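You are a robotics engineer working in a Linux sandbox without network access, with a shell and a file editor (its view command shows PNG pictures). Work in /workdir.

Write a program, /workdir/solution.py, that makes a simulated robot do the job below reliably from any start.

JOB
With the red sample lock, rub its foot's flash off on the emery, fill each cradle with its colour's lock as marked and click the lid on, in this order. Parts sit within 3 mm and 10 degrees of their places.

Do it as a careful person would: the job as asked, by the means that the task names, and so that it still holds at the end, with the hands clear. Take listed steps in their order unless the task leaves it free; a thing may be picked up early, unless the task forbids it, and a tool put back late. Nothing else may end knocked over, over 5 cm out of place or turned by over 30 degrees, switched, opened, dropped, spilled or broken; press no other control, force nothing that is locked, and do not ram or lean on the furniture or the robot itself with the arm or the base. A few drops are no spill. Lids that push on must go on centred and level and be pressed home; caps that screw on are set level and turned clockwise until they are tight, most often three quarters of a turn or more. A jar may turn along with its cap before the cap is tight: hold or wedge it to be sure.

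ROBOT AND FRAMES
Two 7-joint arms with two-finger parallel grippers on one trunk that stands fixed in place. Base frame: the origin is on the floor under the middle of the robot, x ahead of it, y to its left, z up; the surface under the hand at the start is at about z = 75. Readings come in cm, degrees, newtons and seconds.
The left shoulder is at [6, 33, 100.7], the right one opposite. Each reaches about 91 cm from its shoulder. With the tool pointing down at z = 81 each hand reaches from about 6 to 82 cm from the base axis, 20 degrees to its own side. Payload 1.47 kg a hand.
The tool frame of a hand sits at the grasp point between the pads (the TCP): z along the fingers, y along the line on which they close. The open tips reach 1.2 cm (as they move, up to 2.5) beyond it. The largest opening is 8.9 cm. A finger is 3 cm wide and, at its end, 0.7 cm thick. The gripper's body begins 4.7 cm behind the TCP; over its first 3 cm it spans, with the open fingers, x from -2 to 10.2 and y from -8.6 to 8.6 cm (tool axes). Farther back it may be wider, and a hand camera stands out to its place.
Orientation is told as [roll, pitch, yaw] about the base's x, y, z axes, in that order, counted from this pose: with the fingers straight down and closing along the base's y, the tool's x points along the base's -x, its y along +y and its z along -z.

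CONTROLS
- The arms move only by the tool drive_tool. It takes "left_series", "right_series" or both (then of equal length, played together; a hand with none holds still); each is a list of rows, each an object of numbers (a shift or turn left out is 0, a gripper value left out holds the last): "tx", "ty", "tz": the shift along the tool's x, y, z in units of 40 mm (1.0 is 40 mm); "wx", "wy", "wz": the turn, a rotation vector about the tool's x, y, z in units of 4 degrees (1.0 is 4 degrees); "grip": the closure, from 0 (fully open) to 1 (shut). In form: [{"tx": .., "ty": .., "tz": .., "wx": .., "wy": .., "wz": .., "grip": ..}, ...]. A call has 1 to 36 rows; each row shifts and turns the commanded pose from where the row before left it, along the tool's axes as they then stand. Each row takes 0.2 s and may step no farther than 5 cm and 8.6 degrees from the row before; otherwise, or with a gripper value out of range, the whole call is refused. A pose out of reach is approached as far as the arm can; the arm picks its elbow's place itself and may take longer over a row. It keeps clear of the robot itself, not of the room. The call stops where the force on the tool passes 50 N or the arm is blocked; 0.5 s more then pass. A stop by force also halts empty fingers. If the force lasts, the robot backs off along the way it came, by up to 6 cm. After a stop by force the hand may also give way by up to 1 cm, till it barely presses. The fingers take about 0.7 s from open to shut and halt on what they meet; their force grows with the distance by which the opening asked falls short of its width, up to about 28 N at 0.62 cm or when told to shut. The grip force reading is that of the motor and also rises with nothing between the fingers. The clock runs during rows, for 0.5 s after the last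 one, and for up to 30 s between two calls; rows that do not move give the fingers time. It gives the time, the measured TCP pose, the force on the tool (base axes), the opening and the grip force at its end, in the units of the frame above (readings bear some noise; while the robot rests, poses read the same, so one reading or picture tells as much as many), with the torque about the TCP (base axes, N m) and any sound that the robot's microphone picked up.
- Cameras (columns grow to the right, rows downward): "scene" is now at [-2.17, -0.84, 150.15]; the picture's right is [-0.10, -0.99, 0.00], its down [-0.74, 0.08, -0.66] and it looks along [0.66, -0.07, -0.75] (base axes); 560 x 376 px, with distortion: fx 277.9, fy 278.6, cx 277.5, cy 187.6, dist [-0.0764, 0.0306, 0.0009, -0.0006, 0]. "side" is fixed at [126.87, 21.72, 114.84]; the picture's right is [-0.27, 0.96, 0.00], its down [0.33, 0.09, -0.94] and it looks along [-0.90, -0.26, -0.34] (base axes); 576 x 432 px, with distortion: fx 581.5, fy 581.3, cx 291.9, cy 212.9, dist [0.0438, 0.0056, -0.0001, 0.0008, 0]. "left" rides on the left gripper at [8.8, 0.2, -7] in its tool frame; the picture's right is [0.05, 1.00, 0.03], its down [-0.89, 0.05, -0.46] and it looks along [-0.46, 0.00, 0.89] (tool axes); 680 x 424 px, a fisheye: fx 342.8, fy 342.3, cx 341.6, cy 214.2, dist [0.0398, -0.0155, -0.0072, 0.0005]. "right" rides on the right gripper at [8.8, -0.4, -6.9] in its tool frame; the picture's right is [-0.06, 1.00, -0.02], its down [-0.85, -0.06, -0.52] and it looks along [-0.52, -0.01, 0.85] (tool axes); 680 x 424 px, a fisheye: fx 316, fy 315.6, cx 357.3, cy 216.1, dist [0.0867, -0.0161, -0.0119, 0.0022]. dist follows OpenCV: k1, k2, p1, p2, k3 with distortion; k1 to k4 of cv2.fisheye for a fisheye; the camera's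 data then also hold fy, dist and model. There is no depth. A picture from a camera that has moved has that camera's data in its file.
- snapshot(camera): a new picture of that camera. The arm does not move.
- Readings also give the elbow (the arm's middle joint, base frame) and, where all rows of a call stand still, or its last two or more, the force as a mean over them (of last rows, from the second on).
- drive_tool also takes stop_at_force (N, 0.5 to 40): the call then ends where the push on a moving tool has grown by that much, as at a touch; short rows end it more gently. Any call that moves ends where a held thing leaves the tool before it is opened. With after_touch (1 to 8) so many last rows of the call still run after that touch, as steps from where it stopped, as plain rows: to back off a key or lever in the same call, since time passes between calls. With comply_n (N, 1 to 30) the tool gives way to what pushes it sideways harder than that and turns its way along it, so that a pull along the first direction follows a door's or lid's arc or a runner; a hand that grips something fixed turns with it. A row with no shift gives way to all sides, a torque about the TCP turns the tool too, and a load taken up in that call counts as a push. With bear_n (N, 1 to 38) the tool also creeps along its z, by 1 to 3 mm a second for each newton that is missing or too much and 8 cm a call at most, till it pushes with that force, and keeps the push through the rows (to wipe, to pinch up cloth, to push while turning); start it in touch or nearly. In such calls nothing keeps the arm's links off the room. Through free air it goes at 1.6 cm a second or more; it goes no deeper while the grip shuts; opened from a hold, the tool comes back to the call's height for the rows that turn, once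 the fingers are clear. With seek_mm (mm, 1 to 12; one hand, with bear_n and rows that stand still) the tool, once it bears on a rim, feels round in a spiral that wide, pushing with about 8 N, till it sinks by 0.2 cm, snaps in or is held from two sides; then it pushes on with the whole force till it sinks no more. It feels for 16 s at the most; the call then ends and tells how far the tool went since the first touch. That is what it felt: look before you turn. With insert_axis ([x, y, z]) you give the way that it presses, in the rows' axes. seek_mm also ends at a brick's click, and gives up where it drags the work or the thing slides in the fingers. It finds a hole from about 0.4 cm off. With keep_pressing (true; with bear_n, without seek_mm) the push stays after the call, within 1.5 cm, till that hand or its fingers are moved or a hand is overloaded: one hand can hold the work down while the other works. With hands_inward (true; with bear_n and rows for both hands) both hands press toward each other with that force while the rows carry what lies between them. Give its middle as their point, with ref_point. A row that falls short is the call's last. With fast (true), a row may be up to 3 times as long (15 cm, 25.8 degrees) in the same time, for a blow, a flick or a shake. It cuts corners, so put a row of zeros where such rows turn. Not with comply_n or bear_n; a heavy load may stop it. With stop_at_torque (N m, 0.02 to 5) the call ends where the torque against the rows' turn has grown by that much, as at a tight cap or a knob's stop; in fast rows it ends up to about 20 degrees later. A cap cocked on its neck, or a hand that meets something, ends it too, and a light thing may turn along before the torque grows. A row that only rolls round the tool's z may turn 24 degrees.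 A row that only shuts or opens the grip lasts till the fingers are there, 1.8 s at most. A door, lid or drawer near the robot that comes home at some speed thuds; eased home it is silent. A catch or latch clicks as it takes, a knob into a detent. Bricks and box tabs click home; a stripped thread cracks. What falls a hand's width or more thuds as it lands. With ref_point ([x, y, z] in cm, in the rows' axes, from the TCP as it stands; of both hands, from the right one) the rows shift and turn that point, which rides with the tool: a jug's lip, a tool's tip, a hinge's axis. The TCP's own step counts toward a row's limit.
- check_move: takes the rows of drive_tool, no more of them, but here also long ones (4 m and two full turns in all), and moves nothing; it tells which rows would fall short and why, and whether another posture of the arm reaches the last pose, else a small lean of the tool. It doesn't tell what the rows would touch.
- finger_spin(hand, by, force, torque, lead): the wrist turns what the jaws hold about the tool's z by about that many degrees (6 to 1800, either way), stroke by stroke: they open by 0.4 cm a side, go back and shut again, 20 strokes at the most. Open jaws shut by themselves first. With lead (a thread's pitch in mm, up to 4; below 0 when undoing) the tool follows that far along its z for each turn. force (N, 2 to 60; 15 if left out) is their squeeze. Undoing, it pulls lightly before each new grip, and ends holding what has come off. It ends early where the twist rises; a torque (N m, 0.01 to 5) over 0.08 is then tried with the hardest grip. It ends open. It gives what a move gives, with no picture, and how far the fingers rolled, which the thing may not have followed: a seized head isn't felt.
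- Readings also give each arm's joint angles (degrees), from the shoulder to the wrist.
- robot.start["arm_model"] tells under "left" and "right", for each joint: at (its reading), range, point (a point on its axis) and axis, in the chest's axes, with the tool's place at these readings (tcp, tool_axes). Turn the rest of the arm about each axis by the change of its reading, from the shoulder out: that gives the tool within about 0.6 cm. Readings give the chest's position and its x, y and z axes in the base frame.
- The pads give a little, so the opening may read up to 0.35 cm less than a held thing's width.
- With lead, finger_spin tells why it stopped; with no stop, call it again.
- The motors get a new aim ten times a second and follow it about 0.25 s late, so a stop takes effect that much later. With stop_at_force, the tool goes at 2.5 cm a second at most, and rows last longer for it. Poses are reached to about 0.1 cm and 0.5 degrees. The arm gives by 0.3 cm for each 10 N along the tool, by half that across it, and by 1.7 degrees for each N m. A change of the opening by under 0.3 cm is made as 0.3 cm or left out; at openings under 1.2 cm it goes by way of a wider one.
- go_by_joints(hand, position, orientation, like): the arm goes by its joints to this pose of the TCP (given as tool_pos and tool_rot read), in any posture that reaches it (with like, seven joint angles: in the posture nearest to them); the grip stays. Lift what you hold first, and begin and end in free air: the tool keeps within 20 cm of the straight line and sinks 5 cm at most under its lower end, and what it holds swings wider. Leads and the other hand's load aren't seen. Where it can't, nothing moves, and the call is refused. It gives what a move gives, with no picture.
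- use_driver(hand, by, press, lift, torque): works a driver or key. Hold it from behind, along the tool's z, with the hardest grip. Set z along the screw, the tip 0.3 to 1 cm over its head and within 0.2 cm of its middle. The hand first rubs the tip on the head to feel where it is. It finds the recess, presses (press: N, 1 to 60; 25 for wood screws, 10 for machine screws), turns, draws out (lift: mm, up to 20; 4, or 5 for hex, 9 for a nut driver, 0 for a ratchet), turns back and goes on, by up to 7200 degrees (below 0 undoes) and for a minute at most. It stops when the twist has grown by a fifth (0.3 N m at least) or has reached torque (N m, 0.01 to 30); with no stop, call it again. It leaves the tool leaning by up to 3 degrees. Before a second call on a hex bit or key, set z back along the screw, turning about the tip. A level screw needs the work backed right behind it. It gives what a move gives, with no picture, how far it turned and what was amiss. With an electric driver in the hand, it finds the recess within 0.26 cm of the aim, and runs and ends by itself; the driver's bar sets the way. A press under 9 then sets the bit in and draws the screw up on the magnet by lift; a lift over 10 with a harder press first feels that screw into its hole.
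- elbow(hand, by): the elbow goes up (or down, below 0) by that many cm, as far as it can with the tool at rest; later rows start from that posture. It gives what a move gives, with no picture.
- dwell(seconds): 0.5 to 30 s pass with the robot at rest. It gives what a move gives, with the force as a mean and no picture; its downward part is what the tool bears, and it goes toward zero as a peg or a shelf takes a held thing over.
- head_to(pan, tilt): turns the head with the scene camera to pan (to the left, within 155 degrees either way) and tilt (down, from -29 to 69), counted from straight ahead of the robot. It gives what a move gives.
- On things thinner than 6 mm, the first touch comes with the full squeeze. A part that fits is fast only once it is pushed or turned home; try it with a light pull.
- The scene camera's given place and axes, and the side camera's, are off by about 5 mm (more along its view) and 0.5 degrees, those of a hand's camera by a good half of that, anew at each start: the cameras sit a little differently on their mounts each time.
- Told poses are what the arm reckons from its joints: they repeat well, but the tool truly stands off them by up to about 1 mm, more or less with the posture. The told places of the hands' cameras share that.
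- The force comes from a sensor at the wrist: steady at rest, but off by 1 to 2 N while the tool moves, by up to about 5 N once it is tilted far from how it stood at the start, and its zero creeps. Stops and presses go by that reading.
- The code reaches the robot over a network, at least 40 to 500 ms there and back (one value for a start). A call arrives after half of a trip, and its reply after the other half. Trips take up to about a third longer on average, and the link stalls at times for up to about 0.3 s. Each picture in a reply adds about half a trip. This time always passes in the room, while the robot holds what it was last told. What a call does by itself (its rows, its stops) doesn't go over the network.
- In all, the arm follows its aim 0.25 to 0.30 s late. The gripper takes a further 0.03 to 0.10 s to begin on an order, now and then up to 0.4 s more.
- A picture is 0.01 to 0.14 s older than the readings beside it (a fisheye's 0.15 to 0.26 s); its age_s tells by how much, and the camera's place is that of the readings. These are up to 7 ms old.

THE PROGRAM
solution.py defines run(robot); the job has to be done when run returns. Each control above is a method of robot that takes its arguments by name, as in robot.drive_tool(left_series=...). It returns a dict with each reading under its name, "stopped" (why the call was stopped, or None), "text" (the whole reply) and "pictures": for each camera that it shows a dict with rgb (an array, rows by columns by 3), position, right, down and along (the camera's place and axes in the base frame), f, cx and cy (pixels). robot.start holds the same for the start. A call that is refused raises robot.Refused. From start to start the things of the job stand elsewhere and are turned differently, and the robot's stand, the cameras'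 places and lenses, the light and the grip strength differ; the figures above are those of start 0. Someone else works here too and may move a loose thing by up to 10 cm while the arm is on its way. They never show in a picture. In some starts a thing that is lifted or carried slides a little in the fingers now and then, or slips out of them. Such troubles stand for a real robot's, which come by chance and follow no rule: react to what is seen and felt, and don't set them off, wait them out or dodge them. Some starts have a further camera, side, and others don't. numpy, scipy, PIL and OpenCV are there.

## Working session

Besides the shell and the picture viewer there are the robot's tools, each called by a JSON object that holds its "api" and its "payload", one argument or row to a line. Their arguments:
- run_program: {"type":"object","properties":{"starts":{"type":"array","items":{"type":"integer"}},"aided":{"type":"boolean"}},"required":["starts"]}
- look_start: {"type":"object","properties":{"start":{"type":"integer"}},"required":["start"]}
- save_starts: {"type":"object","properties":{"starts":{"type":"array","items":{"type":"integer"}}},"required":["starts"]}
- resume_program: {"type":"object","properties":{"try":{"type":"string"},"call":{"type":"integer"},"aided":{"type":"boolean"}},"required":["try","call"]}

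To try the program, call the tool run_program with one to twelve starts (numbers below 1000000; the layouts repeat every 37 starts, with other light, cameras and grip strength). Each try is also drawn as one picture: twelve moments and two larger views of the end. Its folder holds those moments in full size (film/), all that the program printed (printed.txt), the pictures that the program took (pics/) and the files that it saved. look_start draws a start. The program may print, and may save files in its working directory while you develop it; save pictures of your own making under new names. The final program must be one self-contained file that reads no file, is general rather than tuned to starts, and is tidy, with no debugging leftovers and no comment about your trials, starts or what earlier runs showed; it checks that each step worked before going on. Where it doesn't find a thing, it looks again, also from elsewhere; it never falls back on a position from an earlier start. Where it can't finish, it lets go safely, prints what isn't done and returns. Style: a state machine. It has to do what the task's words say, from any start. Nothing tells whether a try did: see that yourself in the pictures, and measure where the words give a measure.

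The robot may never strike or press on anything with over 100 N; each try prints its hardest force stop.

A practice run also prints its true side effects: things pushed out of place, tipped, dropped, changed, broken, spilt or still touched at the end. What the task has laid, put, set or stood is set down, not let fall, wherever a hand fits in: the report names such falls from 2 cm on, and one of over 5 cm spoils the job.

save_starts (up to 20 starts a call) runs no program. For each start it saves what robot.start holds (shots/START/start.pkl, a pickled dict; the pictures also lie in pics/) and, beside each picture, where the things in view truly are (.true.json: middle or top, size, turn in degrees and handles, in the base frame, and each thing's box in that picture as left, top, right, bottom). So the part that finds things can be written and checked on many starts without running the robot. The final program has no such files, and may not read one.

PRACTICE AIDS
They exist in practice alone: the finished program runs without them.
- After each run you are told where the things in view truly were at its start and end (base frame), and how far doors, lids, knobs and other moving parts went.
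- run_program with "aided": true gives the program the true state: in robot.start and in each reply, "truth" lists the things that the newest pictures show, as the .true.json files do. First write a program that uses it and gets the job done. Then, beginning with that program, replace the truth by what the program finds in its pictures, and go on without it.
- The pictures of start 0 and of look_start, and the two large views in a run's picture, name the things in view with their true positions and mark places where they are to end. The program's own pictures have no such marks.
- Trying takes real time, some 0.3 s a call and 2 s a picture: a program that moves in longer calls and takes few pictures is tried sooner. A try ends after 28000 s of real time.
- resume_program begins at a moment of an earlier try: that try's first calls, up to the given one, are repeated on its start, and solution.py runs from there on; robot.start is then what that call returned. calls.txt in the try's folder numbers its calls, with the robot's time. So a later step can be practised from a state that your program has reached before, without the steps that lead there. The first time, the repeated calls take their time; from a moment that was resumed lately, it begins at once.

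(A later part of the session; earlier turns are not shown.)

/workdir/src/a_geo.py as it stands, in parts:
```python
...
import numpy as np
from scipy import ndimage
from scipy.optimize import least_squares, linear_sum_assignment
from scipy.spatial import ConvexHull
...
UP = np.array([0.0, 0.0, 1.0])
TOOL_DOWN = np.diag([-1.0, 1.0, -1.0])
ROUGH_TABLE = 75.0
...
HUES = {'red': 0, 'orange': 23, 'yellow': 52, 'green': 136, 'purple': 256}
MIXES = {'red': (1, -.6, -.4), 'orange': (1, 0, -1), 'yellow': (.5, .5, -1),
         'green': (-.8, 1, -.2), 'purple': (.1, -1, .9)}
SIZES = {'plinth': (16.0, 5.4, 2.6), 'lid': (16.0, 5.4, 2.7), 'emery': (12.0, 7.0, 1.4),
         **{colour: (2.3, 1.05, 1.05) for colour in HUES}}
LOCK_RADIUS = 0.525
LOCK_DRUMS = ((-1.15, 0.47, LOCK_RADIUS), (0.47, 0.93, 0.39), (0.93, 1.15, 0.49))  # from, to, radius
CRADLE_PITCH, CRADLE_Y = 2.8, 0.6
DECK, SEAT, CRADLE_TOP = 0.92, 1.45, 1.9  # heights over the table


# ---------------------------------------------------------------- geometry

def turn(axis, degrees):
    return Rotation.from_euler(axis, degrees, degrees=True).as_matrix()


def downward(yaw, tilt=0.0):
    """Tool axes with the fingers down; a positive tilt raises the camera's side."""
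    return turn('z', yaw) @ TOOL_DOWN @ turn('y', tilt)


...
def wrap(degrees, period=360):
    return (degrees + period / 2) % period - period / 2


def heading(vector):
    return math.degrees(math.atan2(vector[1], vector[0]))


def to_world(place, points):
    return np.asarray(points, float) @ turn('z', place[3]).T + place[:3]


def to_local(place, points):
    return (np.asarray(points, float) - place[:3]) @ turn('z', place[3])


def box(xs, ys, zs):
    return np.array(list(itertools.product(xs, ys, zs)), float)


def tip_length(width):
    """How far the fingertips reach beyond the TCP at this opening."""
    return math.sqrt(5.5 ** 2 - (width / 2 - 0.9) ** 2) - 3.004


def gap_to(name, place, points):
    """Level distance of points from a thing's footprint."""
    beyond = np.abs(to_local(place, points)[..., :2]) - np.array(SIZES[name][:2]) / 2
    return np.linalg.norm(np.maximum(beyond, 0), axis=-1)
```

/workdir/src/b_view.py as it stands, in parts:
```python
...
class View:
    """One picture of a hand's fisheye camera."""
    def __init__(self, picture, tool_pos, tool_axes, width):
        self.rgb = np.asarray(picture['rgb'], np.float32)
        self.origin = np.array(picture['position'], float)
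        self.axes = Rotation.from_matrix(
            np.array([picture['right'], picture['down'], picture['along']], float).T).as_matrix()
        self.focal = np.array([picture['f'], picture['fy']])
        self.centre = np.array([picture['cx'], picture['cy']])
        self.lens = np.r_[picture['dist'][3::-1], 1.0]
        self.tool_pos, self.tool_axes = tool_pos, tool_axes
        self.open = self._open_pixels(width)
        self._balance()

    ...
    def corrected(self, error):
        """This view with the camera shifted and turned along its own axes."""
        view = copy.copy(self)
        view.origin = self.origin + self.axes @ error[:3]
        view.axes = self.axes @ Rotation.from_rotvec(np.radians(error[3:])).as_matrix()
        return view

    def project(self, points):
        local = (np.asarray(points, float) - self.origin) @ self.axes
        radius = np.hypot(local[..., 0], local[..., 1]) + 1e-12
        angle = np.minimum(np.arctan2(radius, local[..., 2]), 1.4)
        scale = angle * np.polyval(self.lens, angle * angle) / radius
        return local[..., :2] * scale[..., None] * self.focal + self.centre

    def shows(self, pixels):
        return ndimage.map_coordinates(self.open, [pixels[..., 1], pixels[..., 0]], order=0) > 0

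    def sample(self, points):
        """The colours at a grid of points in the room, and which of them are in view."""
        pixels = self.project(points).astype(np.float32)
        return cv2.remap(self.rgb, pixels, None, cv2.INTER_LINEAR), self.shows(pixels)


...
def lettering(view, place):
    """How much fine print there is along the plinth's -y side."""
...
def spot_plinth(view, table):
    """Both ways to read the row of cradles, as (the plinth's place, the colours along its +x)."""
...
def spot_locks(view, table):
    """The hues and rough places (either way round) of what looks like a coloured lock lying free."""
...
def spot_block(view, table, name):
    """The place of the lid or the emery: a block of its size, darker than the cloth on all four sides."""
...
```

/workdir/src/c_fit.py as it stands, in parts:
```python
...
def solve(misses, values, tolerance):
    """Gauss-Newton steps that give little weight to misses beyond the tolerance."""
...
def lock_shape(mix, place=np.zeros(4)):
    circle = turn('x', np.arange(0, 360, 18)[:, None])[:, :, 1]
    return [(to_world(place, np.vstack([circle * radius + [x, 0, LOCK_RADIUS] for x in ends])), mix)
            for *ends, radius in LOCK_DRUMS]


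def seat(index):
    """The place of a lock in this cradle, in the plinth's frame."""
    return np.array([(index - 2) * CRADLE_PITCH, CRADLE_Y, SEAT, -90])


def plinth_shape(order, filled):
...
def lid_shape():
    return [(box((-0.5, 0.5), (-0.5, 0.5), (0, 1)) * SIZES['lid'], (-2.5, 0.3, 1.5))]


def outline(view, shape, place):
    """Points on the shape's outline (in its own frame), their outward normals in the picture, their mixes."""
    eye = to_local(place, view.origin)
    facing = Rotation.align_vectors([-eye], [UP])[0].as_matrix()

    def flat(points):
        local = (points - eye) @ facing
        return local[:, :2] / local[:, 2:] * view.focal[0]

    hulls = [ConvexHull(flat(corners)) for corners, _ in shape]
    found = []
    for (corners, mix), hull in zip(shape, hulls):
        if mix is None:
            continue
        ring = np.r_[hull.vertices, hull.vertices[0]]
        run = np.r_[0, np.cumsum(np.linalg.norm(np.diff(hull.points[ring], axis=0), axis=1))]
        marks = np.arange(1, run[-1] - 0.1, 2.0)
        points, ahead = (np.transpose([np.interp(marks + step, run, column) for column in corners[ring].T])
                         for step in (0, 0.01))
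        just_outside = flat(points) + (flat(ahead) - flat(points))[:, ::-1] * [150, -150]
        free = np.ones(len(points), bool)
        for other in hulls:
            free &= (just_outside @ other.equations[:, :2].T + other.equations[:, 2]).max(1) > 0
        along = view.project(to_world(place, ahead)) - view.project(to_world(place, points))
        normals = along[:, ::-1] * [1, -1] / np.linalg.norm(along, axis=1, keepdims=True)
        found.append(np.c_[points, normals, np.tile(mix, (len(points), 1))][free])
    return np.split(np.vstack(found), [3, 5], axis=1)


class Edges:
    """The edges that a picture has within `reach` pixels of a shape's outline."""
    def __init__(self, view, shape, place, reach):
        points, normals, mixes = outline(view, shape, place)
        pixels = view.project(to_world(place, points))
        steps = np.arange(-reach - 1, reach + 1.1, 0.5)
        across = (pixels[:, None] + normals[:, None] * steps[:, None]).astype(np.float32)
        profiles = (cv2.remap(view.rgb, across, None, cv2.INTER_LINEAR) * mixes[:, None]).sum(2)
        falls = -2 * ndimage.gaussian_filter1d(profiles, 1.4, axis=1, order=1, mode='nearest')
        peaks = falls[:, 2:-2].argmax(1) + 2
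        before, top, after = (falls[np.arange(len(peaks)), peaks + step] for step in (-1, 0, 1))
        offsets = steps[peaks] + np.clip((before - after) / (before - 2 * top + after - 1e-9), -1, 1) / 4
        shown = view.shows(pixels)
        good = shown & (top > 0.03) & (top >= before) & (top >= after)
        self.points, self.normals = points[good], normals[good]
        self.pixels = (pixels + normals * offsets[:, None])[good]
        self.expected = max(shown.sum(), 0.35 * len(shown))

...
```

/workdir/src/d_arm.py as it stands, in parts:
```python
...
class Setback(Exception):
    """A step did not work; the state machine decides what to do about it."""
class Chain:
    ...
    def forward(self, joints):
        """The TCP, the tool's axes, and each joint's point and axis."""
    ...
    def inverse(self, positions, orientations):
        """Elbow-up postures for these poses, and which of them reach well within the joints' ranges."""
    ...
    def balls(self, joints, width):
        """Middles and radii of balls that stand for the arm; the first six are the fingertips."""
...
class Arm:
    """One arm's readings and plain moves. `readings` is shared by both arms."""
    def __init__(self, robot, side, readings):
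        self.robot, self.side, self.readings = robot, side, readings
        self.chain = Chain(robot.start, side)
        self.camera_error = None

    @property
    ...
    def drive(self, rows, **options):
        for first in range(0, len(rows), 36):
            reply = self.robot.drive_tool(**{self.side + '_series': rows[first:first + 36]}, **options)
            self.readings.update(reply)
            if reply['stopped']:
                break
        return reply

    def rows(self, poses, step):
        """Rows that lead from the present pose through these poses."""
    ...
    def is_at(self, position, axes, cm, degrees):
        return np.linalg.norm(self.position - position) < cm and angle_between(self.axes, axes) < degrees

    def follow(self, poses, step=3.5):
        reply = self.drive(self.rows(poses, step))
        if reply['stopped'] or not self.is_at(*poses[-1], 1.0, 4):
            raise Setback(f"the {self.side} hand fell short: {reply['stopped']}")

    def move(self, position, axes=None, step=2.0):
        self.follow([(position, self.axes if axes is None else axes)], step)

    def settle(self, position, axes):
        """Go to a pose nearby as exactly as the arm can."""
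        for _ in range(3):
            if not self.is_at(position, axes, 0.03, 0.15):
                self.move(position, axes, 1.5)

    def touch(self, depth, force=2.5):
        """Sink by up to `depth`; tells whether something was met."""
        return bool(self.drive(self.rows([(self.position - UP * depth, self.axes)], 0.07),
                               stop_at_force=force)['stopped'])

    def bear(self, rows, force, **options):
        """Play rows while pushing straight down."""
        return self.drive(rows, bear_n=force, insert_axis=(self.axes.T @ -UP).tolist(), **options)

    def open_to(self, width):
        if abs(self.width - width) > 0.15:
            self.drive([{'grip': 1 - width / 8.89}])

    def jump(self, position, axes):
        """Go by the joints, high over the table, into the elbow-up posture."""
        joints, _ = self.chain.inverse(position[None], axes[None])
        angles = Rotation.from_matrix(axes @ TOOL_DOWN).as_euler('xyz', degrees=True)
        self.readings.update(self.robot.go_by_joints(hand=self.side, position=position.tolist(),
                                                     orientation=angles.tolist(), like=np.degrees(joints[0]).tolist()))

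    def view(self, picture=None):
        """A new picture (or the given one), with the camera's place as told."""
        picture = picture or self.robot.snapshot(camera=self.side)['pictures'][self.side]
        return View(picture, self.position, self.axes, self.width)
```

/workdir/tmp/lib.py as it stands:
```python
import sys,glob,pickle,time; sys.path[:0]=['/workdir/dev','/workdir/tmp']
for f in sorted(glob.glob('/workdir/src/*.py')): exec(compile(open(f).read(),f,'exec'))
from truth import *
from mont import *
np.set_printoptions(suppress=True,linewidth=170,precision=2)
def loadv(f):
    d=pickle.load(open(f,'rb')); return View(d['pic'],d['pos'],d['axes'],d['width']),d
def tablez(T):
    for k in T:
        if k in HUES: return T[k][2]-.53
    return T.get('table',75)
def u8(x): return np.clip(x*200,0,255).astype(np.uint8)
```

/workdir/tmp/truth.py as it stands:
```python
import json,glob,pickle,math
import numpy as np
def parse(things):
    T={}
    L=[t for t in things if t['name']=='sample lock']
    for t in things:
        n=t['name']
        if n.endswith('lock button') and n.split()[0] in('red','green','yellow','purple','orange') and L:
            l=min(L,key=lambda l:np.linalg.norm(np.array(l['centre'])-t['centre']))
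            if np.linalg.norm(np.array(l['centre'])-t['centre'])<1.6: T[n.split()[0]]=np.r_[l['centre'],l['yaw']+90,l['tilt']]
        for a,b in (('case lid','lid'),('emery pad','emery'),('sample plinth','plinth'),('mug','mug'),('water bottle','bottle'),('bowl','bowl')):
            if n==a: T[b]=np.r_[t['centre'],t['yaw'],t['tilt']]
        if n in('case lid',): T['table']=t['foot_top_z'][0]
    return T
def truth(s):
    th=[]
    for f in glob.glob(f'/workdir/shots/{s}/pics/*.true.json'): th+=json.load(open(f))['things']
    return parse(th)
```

View /workdir/tmp/m.png

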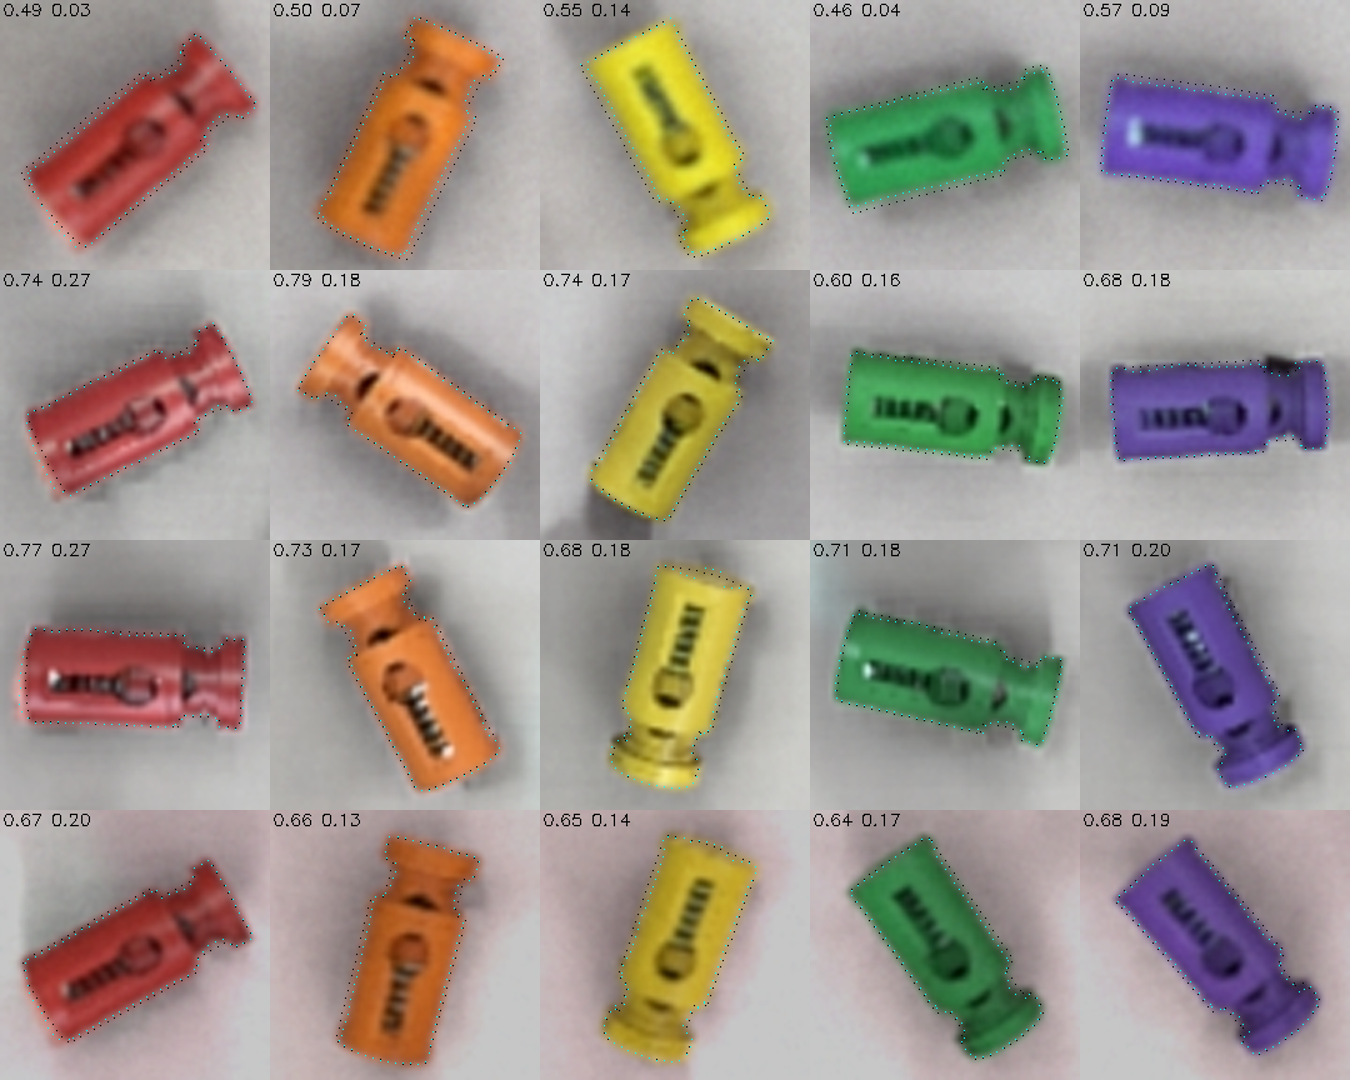

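```bash
cd /workdir && python3 - <<'E'
s=open('src/c_fit.py').read()
a=s.index("        self.expected = max")
s=s[:a]+'''        self.expected = (normals.T * np.where(shown, 1, 0.15)) @ normals

    def misses(self, view, place):
        return ((view.project(to_world(place, self.points)) - self.pixels) * self.normals).sum(1)

    def support(self, view, place):
        """The share of the outline that the edges bear out, in the direction where it is least."""
        if len(self.points) < 15:
            return 0.0
        misses = self.misses(view, place)
        close = np.exp(-(misses - np.clip(np.median(misses), -1, 1)) ** 2)
        return linalg.eigvalsh((self.normals.T * close) @ self.normals, self.expected)[0]


def fit_shape(view, shape, place, reaches=(8, 5, 3, 2), free_height=False):
    """Refine a place; also gives the picture's support for it."""
    free = np.diag([1.0, 1.0, float(free_height), 10.0])
    for reach in reaches:
        edges = Edges(view, shape, place, reach)
        # The fifth unknown is how far blur draws all edges inward.
        step = solve(lambda step: np.r_[edges.misses(view, place + free @ step[:4]) - step[4], step],
                     np.zeros(5), reach / 3)
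        place = place + free @ step[:4]
    return place, edges.support(view, place)


def fit_lock(view, colour, rough):
    """A lock's place, the support for it, and its lead over the other way round."""
    fits = [fit_shape(view, lock_shape(MIXES[colour]), rough + [0, 0, 0, flip]) for flip in (0, 180)]
    (_, worse), (place, support) = sorted(fits, key=lambda fit: fit[1])
    return place, support, support - worse


def fit_camera(views):
    """How a camera sits off its told place, from the fingers in its pictures; and the support."""
    error, origin = np.zeros(6), np.zeros(4)
    views = [view.from_tool() for view in views]
    for reach in (22, 16, 10, 6, 4, 2):
        edges = [Edges(view.corrected(error), finger_shape(view.width), origin, reach) for view in views]
        error = solve(lambda error: np.concatenate(
            [found.misses(view.corrected(error), origin) for view, found in zip(views, edges)]
            + [np.repeat(error * [0.2, 0.2, 0.2, 1, 1, 1], 100)]), error, reach / 3)
    return error, min(found.support(view.corrected(error), origin) for view, found in zip(views, edges))


'''
s=s.replace('''def outline(''','''def finger_shape(width):
    """Each finger's pad, plate and rib, and the knuckle that hides their roots."""
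    dark = (-0.4, -0.4, -0.4)
    parts = ((1.43, (0, 0.19), (-3.5, -0.17), dark), (1.6, (0.19, 0.69), (-3.5, -0.26), dark),
             (0.7, (0.69, 1.43), (-3.5, -1.055), dark), (1.6, (-0.15, 1.45), (-6, -3.2), None))
    return [(box((-half, half), side * (width / 2 + np.array(ys)), tip_length(width) + np.array(zs)), mix)
            for side in (-1, 1) for half, ys, zs, mix in parts]


def outline(''')
open('src/c_fit.py','w').write(s)
s=open('src/a_geo.py').read()
s=s.replace("from scipy import ndimage","from scipy import linalg, ndimage").replace("least_squares, ","")
s=s.replace("# heights over the table\n","""# heights over the table
LID_HOME = 0.3  # the height of the lid's rim on the plinth

NARROW, WIDE = 1.9, 7.4  # openings for a lock and for the lid
HOVER = 4.0
RUB_TILT, RUB_FORCE = 73, 6
""")
s=s.replace('''def gap_to''','''def footprint(name, place, count=2):
    """A grid of points over the ground that a thing stands on."""
    shares = np.linspace(-0.5, 0.5, count)
    return to_world(place, box(shares, shares, [0]) * SIZES[name])


def gap_to''')
open('src/a_geo.py','w').write(s)
s=open('src/b_view.py').read()
s=s.replace("self.tool_pos, self.tool_axes = tool_pos, tool_axes","self.tool_pos, self.tool_axes, self.width = tool_pos, tool_axes, width")
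s=s.replace('''    def project(''','''    def from_tool(self):
        """This view in the tool's frame, the fingers included."""
        view = copy.copy(self)
        view.origin, view.axes = (self.origin - self.tool_pos) @ self.tool_axes, self.tool_axes.T @ self.axes
        view.open = np.pad(np.ones_like(self.open)[4:-4, 4:-4], 4)
        return view

    def project(''')
s+='''def flash_left(view, place):
    """How much paler a red lock's foot is, at its rim and middle, than the plastic of its barrel."""
    circle = turn('x', np.arange(0, 360, 15)[:, None])[:, :, 1]
    foot = np.array([circle * radius + [-1.18, 0, LOCK_RADIUS] for radius in (0.05, 0.15, 0.25, 0.33, 0.4)])
    barrel = box(np.linspace(-0.8, 0.3, 12), (-0.3, 0.3), [0.93])[None]
    pale = [rgb[..., 1] / rgb[..., 0] for rgb, _ in (view.sample(to_world(place, part)) for part in (foot, barrel))]
    return np.percentile(pale[0], 75) - np.median(pale[1])


'''
open('src/b_view.py','w').write(s)
s=open('src/d_arm.py').read()
s=s.replace("        self.camera_error = None\n","        self.camera_error, self.calibrated = np.zeros(6), False\n        self.last_view = self._view(robot.start['pictures'][side])\n")
a=s.index("    def view(self")
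s=s[:a]+'''    def _view(self, picture):
        return View(picture, self.position, self.axes, self.width).corrected(self.camera_error)

    def look(self):
        self.last_view = self._view(self.robot.snapshot(camera=self.side)['pictures'][self.side])
        return self.last_view


'''
open('src/d_arm.py','w').write(s)
E
cat > src/e_bench.py <<'E'
# ---------------------------------------------------------------- grasps
# A grasp is the tool's position and axes in the frame of the thing, and a cost.

def leaning_grasp(flip, tilt, corner_x, corner_z, width, cost, roll=0):
    """A grasp across the thing, given by where the fingertips' lowest corners are."""
    axes = downward(flip, tilt)
    offset = [corner_x, 0, corner_z] - axes @ [1.5 if tilt < 0 else -1.5, 0, tip_length(width)]
    pivot = UP * LOCK_RADIUS
    return turn('x', roll) @ (offset - pivot + UP * abs(roll) * 0.03) + pivot, turn('x', roll) @ axes, cost


def grasps_for(name):
    """A thing's grasps; the first one of a lock leaves its foot standing out, for rubbing."""
    if name == 'lid':
        grasps, width, depth, floor = [], SIZES['lid'][1], 1.4, 0.7
        variants = [(middle, 0, abs(middle) * 0.6) for middle in (0, -2, 2, -4, 4)]
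    else:
        width, depth, floor = 2 * LOCK_RADIUS, 0.5, 0.0
        grasps = [leaning_grasp(180, -6, 2.38, floor, width, 9.0)]
        variants = [(-0.25, 0, 0.0), (-0.25, -7, 4.0), (-0.25, 7, 4.0)]
    for flip, tilt, (middle, roll, cost) in itertools.product((0, 180), (0, 12, -12, 22, -22, 32, 42, 52), variants):
        slope = math.tan(math.radians(abs(tilt))) + 1e-9
        corner = (min(depth / slope, 3) - depth * slope) / 2 * (-1 if (tilt < 0) != (flip > 0) else 1)
        grasps.append(leaning_grasp(flip, tilt, middle + corner, floor, width, cost + (tilt / 25) ** 2, roll))
    return tuple(np.array(column) for column in zip(*grasps))


def pose_at(place, offsets, axes):
    return to_world(place, offsets), turn('z', place[3]) @ axes


# ---------------------------------------------------------------- the bench

class Bench:
    """What is known of the things on the table, and how the working arm moves among them."""

    def __init__(self, robot):
        readings = dict(robot.start)
        self.arms = {side: Arm(robot, side, readings) for side in ('left', 'right')}
        self.arm = None
        self.table = ROUGH_TABLE
        self.places = {}  # of the things that lie or stand free on the table
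        self.held = None  # the held thing's name, and the tool's position and axes in its frame
        head = robot.start['pictures']['scene']
        gaze = np.array(head['along'])
        self.centre = head['position'] + gaze * (self.table - head['position'][2]) / gaze[2]

    def room(self, arm, joints, width, ignore=()):
        """For each posture, how far each of the arm's balls is over whatever is under it."""
        middles, radii = arm.chain.balls(joints, width)
        ground = np.full(middles.shape[:2], self.table)
        for name, place in self.places.items():
            if name not in ignore:
                over = gap_to(name, place, middles) < 0.7 * radii + 1.2
                ground[over] = np.maximum(ground[over], place[2] + SIZES[name][2])
        return middles[..., 2] - radii - ground

    def rate(self, arm, positions, axes, width, margin, ignore=()):
        """The costs of poses: infinite where out of reach or too near something, and higher where
        the arm is cramped or comes low beyond the job's things, among whatever else stands there."""
        joints, reached = arm.chain.inverse(positions, axes)
        known = [footprint(name, place) for name, place in self.places.items()]
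        known += [self.centre] + [each.chain.shoulder for each in self.arms.values()]
        walls = ConvexHull(np.vstack(known)[:, :2]).equations
        middles, radii = arm.chain.balls(joints, width)
        beyond = (middles[..., :2] @ walls[:, :2].T + walls[:, 2]).max(2) + radii
        costs = np.maximum(beyond - 0.6 * (middles[..., 2] - self.table), 0).max(1) / 4
        slack = np.degrees(np.minimum(joints - arm.chain.low, arm.chain.high - joints))
        costs += np.maximum(1 - slack / 15, 0).sum(1)
        fits = self.room(arm, joints, width, ignore)[:, 6:].min(1) > margin
        return np.where(reached & fits, costs, np.inf), joints

    def travel(self, position, axes):
        """Go to a pose the way the joints would, raised wherever that is needed to clear things."""
        arm = self.arm
        goal = arm.chain.inverse(position[None], axes[None])[0][0]
        path = np.linspace(arm.joints, goal, math.ceil(np.degrees(np.abs(goal - arm.joints)).max() / 5) + 2)
        tcp, tool, _, _ = arm.chain.forward(path)
        tcp += np.linspace(arm.position - tcp[0], position - tcp[-1], len(path))
        tips = arm.chain.balls(path, arm.width)[0][:, :6, 2].min(1)
        lift = np.maximum(1.0 - self.room(arm, path, arm.width).min(1), self.table + HOVER - tips).clip(0)
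        arm.follow([*zip(tcp + np.outer(lift, UP), tool), (position, axes)])
        if not self.held and abs(arm.joints[2]) > 0.25 and \
                self.room(arm, np.linspace(arm.joints, goal, 9), arm.width).min() > 1.2:
            arm.jump(position, axes)

    def perch(self):
        """The pose, high over the work, by which the working arm comes and goes."""
        shoulder = self.arm.chain.shoulder
        bearing = heading(self.centre - shoulder)
        reach = np.clip(np.linalg.norm((self.centre - shoulder)[:2]), 42, 58)
        return to_world(np.r_[shoulder[:2], ROUGH_TABLE + 32, bearing], [reach, 0, 0]), downward(bearing + 180)

    def park(self, arm):
        outward = np.sign(arm.chain.shoulder[1])
        if arm is self.arm:
            self.travel(*self.perch())
        else:
            arm.move(np.maximum(arm.position, [-np.inf, -np.inf, ROUGH_TABLE + 32]))
        arm.jump(np.array([30, 45 * outward, ROUGH_TABLE + 32]), downward(110 * outward))
        self.arm = None

    def use(self, arm):
        """Make this the working arm; the other one waits out of its way."""
        if self.arm is not arm:
            if self.arm:
                self.park(self.arm)
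            self.arm = arm
            arm.open_to(NARROW)
            arm.jump(*self.perch())

    def look_at(self, points, distance, sight=-UP, yaw=None):
        """Take a picture of these points from a good pose, looking along `sight` if the arm can."""
        arm, target = self.arm, points.mean(0)
        last, camera = arm.last_view, arm.last_view.from_tool()
        yaws, tilts, ups, rights = np.transpose(list(itertools.product(
            range(-180, 180, 15), (-20, 0, 20), (22, 12, 2), (-25, 0, 25))))
        axes = turn('z', yaws[:, None]) @ TOOL_DOWN @ turn('y', tilts[:, None])
        sights = (axes @ camera.axes @ turn('xy', np.c_[ups, rights]))[..., 2]
        over_tips = (axes @ (camera.origin - box((-1.5, 1.5), [0], [2.5])).T)[:, 2].max(1)
        distances = np.maximum(distance, (self.table + HOVER + over_tips - target[2]) / -sights[:, 2])
        positions = target - sights * distances[:, None] - axes @ camera.origin
        shown = last.shows(last.project((points - positions[:, None]) @ axes @ last.tool_axes.T + last.tool_pos))
        costs, joints = self.rate(arm, positions, axes, arm.width, 1.5)
        costs += np.degrees(np.arccos(np.clip(sights @ sight, -1, 1))) / 10 + distances / 3 + np.abs(rights) / 50
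        costs += 25 * (1 - shown.mean(1))
        costs += np.abs(joints - arm.joints).max(1) / 2 if yaw is None else np.abs(wrap(yaws - yaw)) / 15
        best = costs.argmin()
        if costs[best] == np.inf:
            raise Setback('no pose gives a view')
        self.travel(positions[best], axes[best])
        return arm.look()

    def grasp_costs(self, arm, name, place, on=None):
        """The cost of each of a thing's grasps, were it at this place (and on that other thing)."""
        offsets, axes, _ = grasps_for(name)
        width = WIDE if name == 'lid' else NARROW
        positions, axes = pose_at(place, offsets, axes)
        costs, joints = self.rate(arm, positions, axes, width, 0.5, (name,))
        costs[~arm.chain.inverse(positions + UP * HOVER, axes)[1]] = np.inf
        tips = arm.chain.balls(joints, width)[0][:, :6]
        for other, there in self.places.items():
            if other not in (name, on):
                costs += 25 * np.maximum(0.4 - gap_to(other, there, tips).min(1), 0)
        return costs

    def free_places(self, name, worktop):
        """Places within the worktop to set a thing down on, as near as may be to either arm or both."""
        walls = ConvexHull(worktop[:, :2]).equations
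        spots = box(*[np.arange(worktop[:, k].min(), worktop[:, k].max()) for k in (0, 1)], [self.table])
        free = (spots[:, :2] @ walls[:, :2].T + walls[:, 2]).max(1) < -SIZES[name][1]
        for other, place in self.places.items():
            if other != name:
                free &= gap_to(other, place, spots) > SIZES[name][0] / 2 + 2.5
        if not free.any():
            return []
        left, right = (np.linalg.norm(spots[free] - arm.chain.shoulder, axis=1) for arm in self.arms.values())
        picks = {np.abs(reach - 55).argmin() for reach in (left, right, np.maximum(left, right))}
        return [np.r_[spots[free][pick], yaw] for pick in picks for yaw in range(0, 360, 30)]

    def route(self, name, goal_costs, worktop):
        """The arm and grasp with which to take a thing, and the place where it has to be set down
        and taken anew (None if one grasp serves both ends). `goal_costs` rates an arm's grasps at the goal."""
        arms, own = list(self.arms.values()), grasps_for(name)[2]
        here = np.array([self.grasp_costs(arm, name, self.places[name]) + own + 1.5 * (arm is not self.arm)
                         for arm in arms])
        goal = np.array([goal_costs(arm) for arm in arms])
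        options = [(here + goal, None)]
        if (here + goal).min() > here.min() + (goal + own).min() + 4:
            for place in self.free_places(name, worktop):
                between = np.array([self.grasp_costs(arm, name, place) for arm in arms])
                options.append((here + between + (between + goal + own).min() + 4, place))
        costs, place = min(options, key=lambda option: option[0].min())
        if costs.min() == np.inf:
            raise Setback(f'no way to carry the {name}')
        side, grasp = np.unravel_index(costs.argmin(), costs.shape)
        return arms[side], grasp, place

    def carry(self, place, height):
        """Bring the held thing over a place."""
        position, axes = pose_at(place, *self.held[1:])
        self.travel(position + UP * height, axes)
        self.check_hold()

    def check_hold(self):
        if abs(self.arm.width - SIZES[self.held[0]][1]) > 0.3:
            raise Setback(f'the {self.held[0]} is not in the hand')

    def lower(self, place, gap):
        """Lower the held thing from `gap` over a place until it touches; gives how high over it that was."""
        position, axes = pose_at(place, *self.held[1:])
        self.arm.approach(position + UP * gap, axes)
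        self.arm.touch(gap + 0.4)
        self.check_hold()
        return self.arm.position[2] - position[2]

    def let_go(self):
        self.arm.open_to(WIDE if self.held[0] == 'lid' else NARROW - 0.2)
        self.held = None
        self.arm.move(self.arm.position + UP * HOVER)

    def set_down(self, place):
        self.carry(place, HOVER)
        self.lower(place, 0.8)
        self.places[self.held[0]] = place
        self.let_go()


E
cat > src/f_job.py <<'E'
# ---------------------------------------------------------------- the job

class Job(Bench):
    """The state machine. Each state is a method that returns the next state."""

    def __init__(self, robot):
        super().__init__(robot)
        self.robot = robot
        self.order = None  # the cradles' colours along the plinth's +x
        self.hues = dict(HUES)
        self.worktop = None  # points that are known to be on the table
        self.rubs, self.filled = 0, []

    # ------------------------------------------------------------ finding things

    def calibrate(self):
        arm = self.arm
        for yaw in (None, 90, -90, 180, 45, -45):
            if arm.calibrated:
                return
            arm.open_to(NARROW)
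            views = [self.look_at(self.centre[None], 16, yaw=yaw)]
            arm.open_to(8.89)
            views.append(arm.look())
            arm.open_to(NARROW)
            error, support = fit_camera(views)
            log('calib', arm.side, error, support)
            if support > 0.5:
                arm.camera_error, arm.calibrated = error, True
        raise Setback('the camera does not make out the fingers')

    def wide_looks(self, middle):
        """Pictures from high up: turning over one spot first, then all round it."""
        area = box((-8, 8), (-8, 8), [0]) + middle
        for yaw in (None, 90, -90, 180):
            yield self.look_at(area, 28, yaw=yaw)
        for bearing in (90, -90, 180, 135, -135, 0, 45, -45):
            yield self.look_at(area + turn('z', bearing) @ [15, 0, 0], 35)

    def loose_locks(self, view):
        plinth = self.places['plinth']
        return [(hue, place) for hue, place in spot_locks(view, self.table)
                if 0 < gap_to('plinth', plinth, place[:3]) < 30]

    def spot(self, view, name, guess):
        """A thing's rough place in this view, or None."""
        if name == 'plinth':
            readings = [reading for reading in spot_plinth(view, self.table) if self.order in (None, reading[1])]
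            return readings[0][0] if readings else None
        if name in HUES:
            loose = [colour for colour in HUES if colour not in self.filled]
            alike = [place for hue, place in self.loose_locks(view) if abs(wrap(hue - self.hues[name])) < 25
                     and name == min(loose, key=lambda colour: abs(wrap(hue - self.hues[colour])))]
            return min(alike, key=lambda place: np.linalg.norm(place[:3] - guess), default=None)
        place, score = spot_block(view, self.table, name)
        log('block', name, place, score)
        return place if score > 0.42 else None

    def shape_of(self, name):
        if name == 'plinth':
            return plinth_shape(self.order, self.filled)
        return lid_shape() if name == 'lid' else lock_shape(MIXES[name])

    def refine(self, view, name, rough):
        """A thing's exact place in a close view, or None if its outline isn't there."""
        if name in HUES:
            place, support, lead = fit_lock(view, name, rough)
            log('lock', name, place, support, lead)
            return place if support > 0.4 and lead > 0.06 else None
        if name == 'emery' or self.order is None:
            return rough
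        place, support = fit_shape(view, self.shape_of(name), rough, (14, 8, 5, 3, 2), name == 'plinth')
        log('fit', name, place, support)
        return place if support > 0.35 else None

    def locate(self, name):
        """Find a thing anew from close by, looking round from farther off while it isn't there."""
        guess = self.places.get(name, self.places.get('plinth', self.centre))[:3]
        wide, yaws = self.wide_looks(guess), itertools.cycle((None, None, 90, -90, 180, 45, -135))
        for _ in range(20):
            before = self.places.get(name)
            if before is None:
                view = next(wide, None)
                if view is None:
                    break
            else:
                points = footprint(name, before, 5)
                points += np.sign(points - before[:3]) * 0.8 + UP * SIZES[name][2] / 2
                view = self.look_at(points, 12 if name in HUES else 20, yaw=next(yaws))
            found = self.spot(view, name, guess)
            settled = found is not None and before is not None and np.linalg.norm((found - before)[:2]) < 2.5
            if settled:
                found = self.refine(view, name, found)
            self.places.pop(name, None)
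            if found is not None:
                self.places[name] = found
                if settled:
                    return view
        raise Setback(f'the {name} is not to be seen')

    def read_plinth(self):
        """Read the cradles' colours and the marked side, and take the table's height from the plinth."""
        view = self.locate('plinth')
        (other, _), (place, order) = sorted(spot_plinth(view, self.table), key=lambda row: lettering(view, row[0]))[-2:]
        marked = lettering(view, place) > 2 * lettering(view, other)
        log('letters', lettering(view, place), lettering(view, other), order)
        place, support = fit_shape(view, plinth_shape(order, []), place, (14, 8, 5, 3, 2), True)
        if not marked or support < 0.4:
            self.look_at(place[None, :3], 20, yaw=heading(self.arm.axes[:, 1]))
            raise Setback("the plinth's marks can't be read")
        self.places['plinth'], self.order, self.table = place, order, place[2]

    def find_locks(self):
        """Look round until five locks are seen, and tell their colours from each other."""
        seen = []
        for view in self.wide_looks((self.centre + self.places['plinth'][:3]) / 2):
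            seen += [(hue, place) for hue, place in self.loose_locks(view)
                     if all(np.linalg.norm((place - other)[:2]) > 1.5 for _, other in seen)]
            for name in {'emery', 'lid'} - set(self.places):
                found = self.spot(view, name, None)
                if found is not None:
                    self.places[name] = found
            misses = wrap(np.subtract.outer(list(HUES.values()), [hue for hue, _ in seen]))
            colours, matches = linear_sum_assignment(misses ** 2)
            if (np.abs(misses[colours, matches]) < (16, 16, 20, 35, 35)[:len(colours)]).sum() == len(HUES):
                for colour, match in zip(HUES, matches):
                    self.hues[colour], self.places[colour] = seen[match]
                log('hues', list(self.hues.values()), len(seen))
                return
        raise Setback('not all locks are to be seen')

    # ------------------------------------------------------------ handling

    def second_look(self, name):
        """From just over a thing, make sure that it is still there and refine its place."""
        before = self.places[name]
        place, support = fit_shape(self.arm.look(), self.shape_of(name), before, free_height=name == 'plinth')
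        log('second', name, place - before, support)
        if support < 0.3 or np.linalg.norm((place - before)[:3]) > 0.8:
            raise Setback(f'the {name} is no longer where it was')
        self.places[name] = place
        return place

    def pick(self, name, grasp):
        arm = self.arm
        offset, axes, _ = (column[grasp] for column in grasps_for(name))
        arm.open_to(WIDE if name == 'lid' else NARROW)
        self.travel(*pose_at(self.places[name], offset + UP * HOVER, axes))
        place = self.second_look(name)
        if name == 'lid':
            arm.approach(*pose_at(place, offset, axes))
        else:
            arm.approach(*pose_at(place, offset + UP * 0.4, axes))
            arm.touch(0.8)
            height = to_local(place, arm.position)[2] - offset[2]
            log('table', height)
            if height > 0.3:
                raise Setback(f'the fingers do not get down beside the {name}')
        arm.drive([{'grip': 1.0}])
        self.held = name, offset + [to_local(place, arm.position)[0] - offset[0], 0, 0], axes
        self.origin = self.places.pop(name)
        self.check_hold()
        arm.look()
        arm.move(arm.position + UP * HOVER)
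        self.check_hold()

    def take(self, name, goal_costs):
        """Take a thing so that it can be brought to its goal, shifting it first if need be."""
        for _ in range(3):
            self.locate(name)
            arm, grasp, stopover = self.route(name, goal_costs, self.worktop)
            log('route', name, arm.side, grasp, stopover)
            self.use(arm)
            self.calibrate()
            self.pick(name, grasp)
            if stopover is None:
                return grasp
            self.set_down(stopover)
        raise Setback(f'no good grasp of the {name}')

    def rub_pose(self, arm):
        """The best pose with the red lock's foot on the middle of the emery, and its cost."""
        offset, axes, _ = (column[0] for column in grasps_for('red'))
        foot = axes.T @ ([LOCK_DRUMS[0][0], 0, LOCK_RADIUS] - offset)
        axes = np.array([downward(yaw, RUB_TILT) for yaw in range(0, 360, 6)])
        positions = self.places['emery'][:3] + UP * (SIZES['emery'][2] + 0.1) - axes @ foot
        costs = sum(self.rate(arm, positions + shift, axes, 1.05, 0.2, ('red',))[0]
                    for shift in (axes[..., 1] * 2, axes[..., 1] * -2, UP * 3)) / 3
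        best = costs.argmin()
        return positions[best], axes[best], costs[best]

    def feel(self, point, yaw):
        """Touch down on a point with the shut fingertips; gives how high over it they met something."""
        arm = self.arm
        options = list(itertools.product((0, 180, 30, 150, 210, 330, 60, 120, 240, 300, 90, 270), (0, 15, -15, 30, 45)))
        axes = np.array([downward(yaw + swing, tilt) for swing, tilt in options])
        positions = np.array([point - each @ [-1.5 * np.sign(tilt), 0, tip_length(0)]
                              for each, (_, tilt) in zip(axes, options)])
        costs, joints = self.rate(arm, positions + UP, axes, 0, 1.5)
        costs += [abs(wrap(swing, 180)) / 30 + abs(tilt) / 20 for swing, tilt in options]
        best = (costs + np.abs(joints - arm.joints).max(1)).argmin()
        if costs[best] == np.inf:
            raise Setback('no pose to touch down from')
        arm.open_to(0)
        self.travel(positions[best] + UP * 2, axes[best])
        arm.touch(2.9)
        return arm.position[2] - positions[best][2]

    # ------------------------------------------------------------ states

    def prepare(self):
        for arm in self.arms.values():
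            self.park(arm)
        return self.survey

    def survey(self):
        self.use(self.arms['left' if self.centre[1] > -25 else 'right'])
        self.calibrate()
        self.read_plinth()
        self.find_locks()
        for name in ('lid', 'emery'):
            if name not in self.places:
                self.locate(name)
        self.worktop = np.vstack([footprint(name, place) for name, place in self.places.items()])
        return self.rub

    def rub(self):
        self.locate('emery')
        self.inspect()
        only_first = np.r_[-9, np.full(len(grasps_for('red')[2]) - 1, np.inf)]
        self.take('red', lambda arm: only_first + self.rub_pose(arm)[2])
        arm = self.arm
        position, axes, _ = self.rub_pose(arm)
        self.travel(position + UP * 3, axes)
        self.check_hold()
        log('rubq', np.degrees(arm.joints), self.room(arm, arm.joints[None], arm.width).min())
        rgb, seen = arm.look().sample(footprint('emery', self.places['emery'], 15)[None] + UP * SIZES['emery'][2])
        log('dark', (rgb[seen][:, 2] < 0.75).mean(), seen.mean())
        arm.approach(position + UP * 0.8, axes)
        if not arm.touch(1.4, 2):
            raise Setback('the emery is not under the lock')
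        log('rubtouch', arm.position - position)
        stroke = [{'ty': 0.15}] * 3 + [{'ty': -0.15}] * 6 + [{'ty': 0.15}] * 3
        for _ in range(12):
            reply = arm.bear(stroke * 3, RUB_FORCE)
            self.check_hold()
        log('rubend', arm.position - position, arm.force, reply['stopped'])
        arm.move(position + UP * 4, axes)
        self.set_down(self.origin)
        self.rubs += 1
        return self.inspect

    def inspect(self):
        self.locate('red')
        place = self.places['red']
        view = self.look_at(footprint('red', place) + UP * LOCK_RADIUS, 12, turn('z', place[3]) @ [0.77, 0, -0.64])
        place, support = fit_shape(view, self.shape_of('red'), place)
        log('flash', flash_left(view, place), support, to_local(place, view.origin))
        return self.fill

    def fill(self):
        waiting = [colour for colour in HUES if colour not in self.filled]
        if not waiting:
            return self.cover
        colour = min(waiting, key=lambda each: np.linalg.norm(
            self.places.get(each, self.centre)[:3] - self.arm.chain.shoulder))
        cradle = seat(self.order.index(colour))

        def goal():
            plinth = self.places['plinth']
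            return np.r_[to_world(plinth, cradle[:3]), plinth[3] + cradle[3]]

        _, axes, costs = grasps_for(colour)
        unfit = np.where((np.abs(axes[:, 2, 1]) > 0.01) | (np.arange(len(costs)) == 0), np.inf, 0)
        self.take(colour, lambda arm: self.grasp_costs(arm, colour, goal(), 'plinth') + unfit)
        self.carry(goal(), HOVER - SEAT)
        self.second_look('plinth')
        height = self.lower(goal(), 1.2)
        self.let_go()
        self.arm.look()
        top = self.feel(to_world(goal(), [-0.3, 0, 2 * LOCK_RADIUS]), goal()[3])
        log('placed', colour, height, top)
        self.arm.move(self.arm.position + UP * 2)
        self.arm.open_to(NARROW)
        self.filled.append(colour)
        return self.fill

    def cover(self):
        def goals():
            return [self.places['plinth'] + [0, 0, LID_HOME, flip] for flip in (0, 180)]

        def costs(arm):
            return np.array([self.grasp_costs(arm, 'lid', goal, 'plinth') for goal in goals()])

        self.locate('plinth')
        grasp = self.take('lid', lambda arm: costs(arm).min(0))
        way = costs(self.arm)[:, grasp].argmin()
        self.carry(goals()[way], 2.8)
        self.arm.look()
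        height = self.lower(goals()[way], 1.2)
        self.arm.look()
        log('lid', height)
        if height > 0.3:
            z = self.arm.position[2]
            reply = self.arm.bear([{}] * 4, 4, seek_mm=3)
            log('seek', self.arm.position[2] - z, reply['text'][-200:])
        self.let_go()
        return self.press

    def press(self):
        plinth = self.places['plinth']
        top = plinth[:3] + UP * (LID_HOME + SIZES['lid'][2])
        log('lidtop', self.feel(top, plinth[3]))
        for force in (10, 16, 24, 31, 38):
            reply = self.arm.bear([{}] * 8, force)
            log('press', force, reply.get('heard'), self.arm.force)
            if reply.get('heard'):
                break
        self.arm.move(self.arm.position + UP * 3)
        log('lidtop', self.feel(top, plinth[3]))
        self.arm.move(self.arm.position + UP * 3)
        return self.finish

    def finish(self):
        self.park(self.arm)

    def run(self):
        state = self.prepare
        while state:
            state = state()


def run(robot):
    Job(robot).run()
E
python3 - <<'E'
s=open('/workdir/src/d_arm.py').read()
a=s.index("    def settle"); b=s.index("    def touch")
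s=s[:a]+'''    def settle(self, position, axes):
        """Go to a pose nearby as exactly as the arm can."""
        for _ in range(2):
            if not self.is_at(position, axes, 0.04, 0.2):
                self.move(position, axes)

    def approach(self, position, axes):
        """Come straight down to a pose, stopping at anything in the way."""
        self.settle(np.r_[position[:2], self.position[2]], axes)
        if self.drive(self.rows([(position, axes)], 0.4), stop_at_force=5)['stopped']:
            raise Setback('something is in the way')
        self.settle(position, axes)

'''+s[b:]
open('/workdir/src/d_arm.py','w').write(s)
E
cat > dev/dbg.py <<'E'


# ---- debugging
import pickle
_S = {'n': 0, 'job': None, 'f': open('log.txt', 'w')}
def _fmt(a):
    if isinstance(a, (float, np.floating)): return '%.2f' % a
    if isinstance(a, (np.ndarray, list, tuple)): return '[' + ' '.join(_fmt(x) for x in a) + ']'
    return str(a)
def log(*a):
    print('#%d' % (_S['n'] - 1), *[_fmt(x) for x in a], file=_S['f'], flush=True)
def _look(self):
    d = self.robot.snapshot(camera=self.side); j = _S['job']
    import inspect
    who = [f.function for f in inspect.stack(0)[1:6] if f.function not in ('look_at', 'run', '_run')][:2]
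    pickle.dump(dict(pic=d['pictures'][self.side], pos=self.position, axes=self.axes, width=self.width, err=self.camera_error,
                     truth=parse(d.get('truth') or []), side=self.side, held=j.held, places=dict(j.places), table=j.table,
                     filled=list(j.filled)), open('%03d_%s.pkl' % (_S['n'], '-'.join(who)), 'wb'))
    _S['n'] += 1
    self.last_view = self._view(d['pictures'][self.side])
    return self.last_view
Arm.look = _look
def run(robot):
    _S['job'] = Job(robot)
    _S['job'].run()
E
cat > mk.sh <<'E'
#!/bin/sh
# dev build: sources + debugging hooks
(cat src/*.py; echo; echo; sed -n '/^def parse/,/^    return T/p' tmp/truth.py; cat dev/dbg.py) > solution.py
python3 -m py_compile solution.py
E
chmod +x mk.sh; ./mk.sh; sed -i "s/return View(d\['pic'\],d\['pos'\],d\['axes'\],d\['width'\]),d/return View(d['pic'],d['pos'],d['axes'],d['width']).corrected(d.get('err',np.zeros(6))),d/" tmp/lib.py; echo "def log(*a): pass" >> tmp/lib.py
```

```text
(no output)
```

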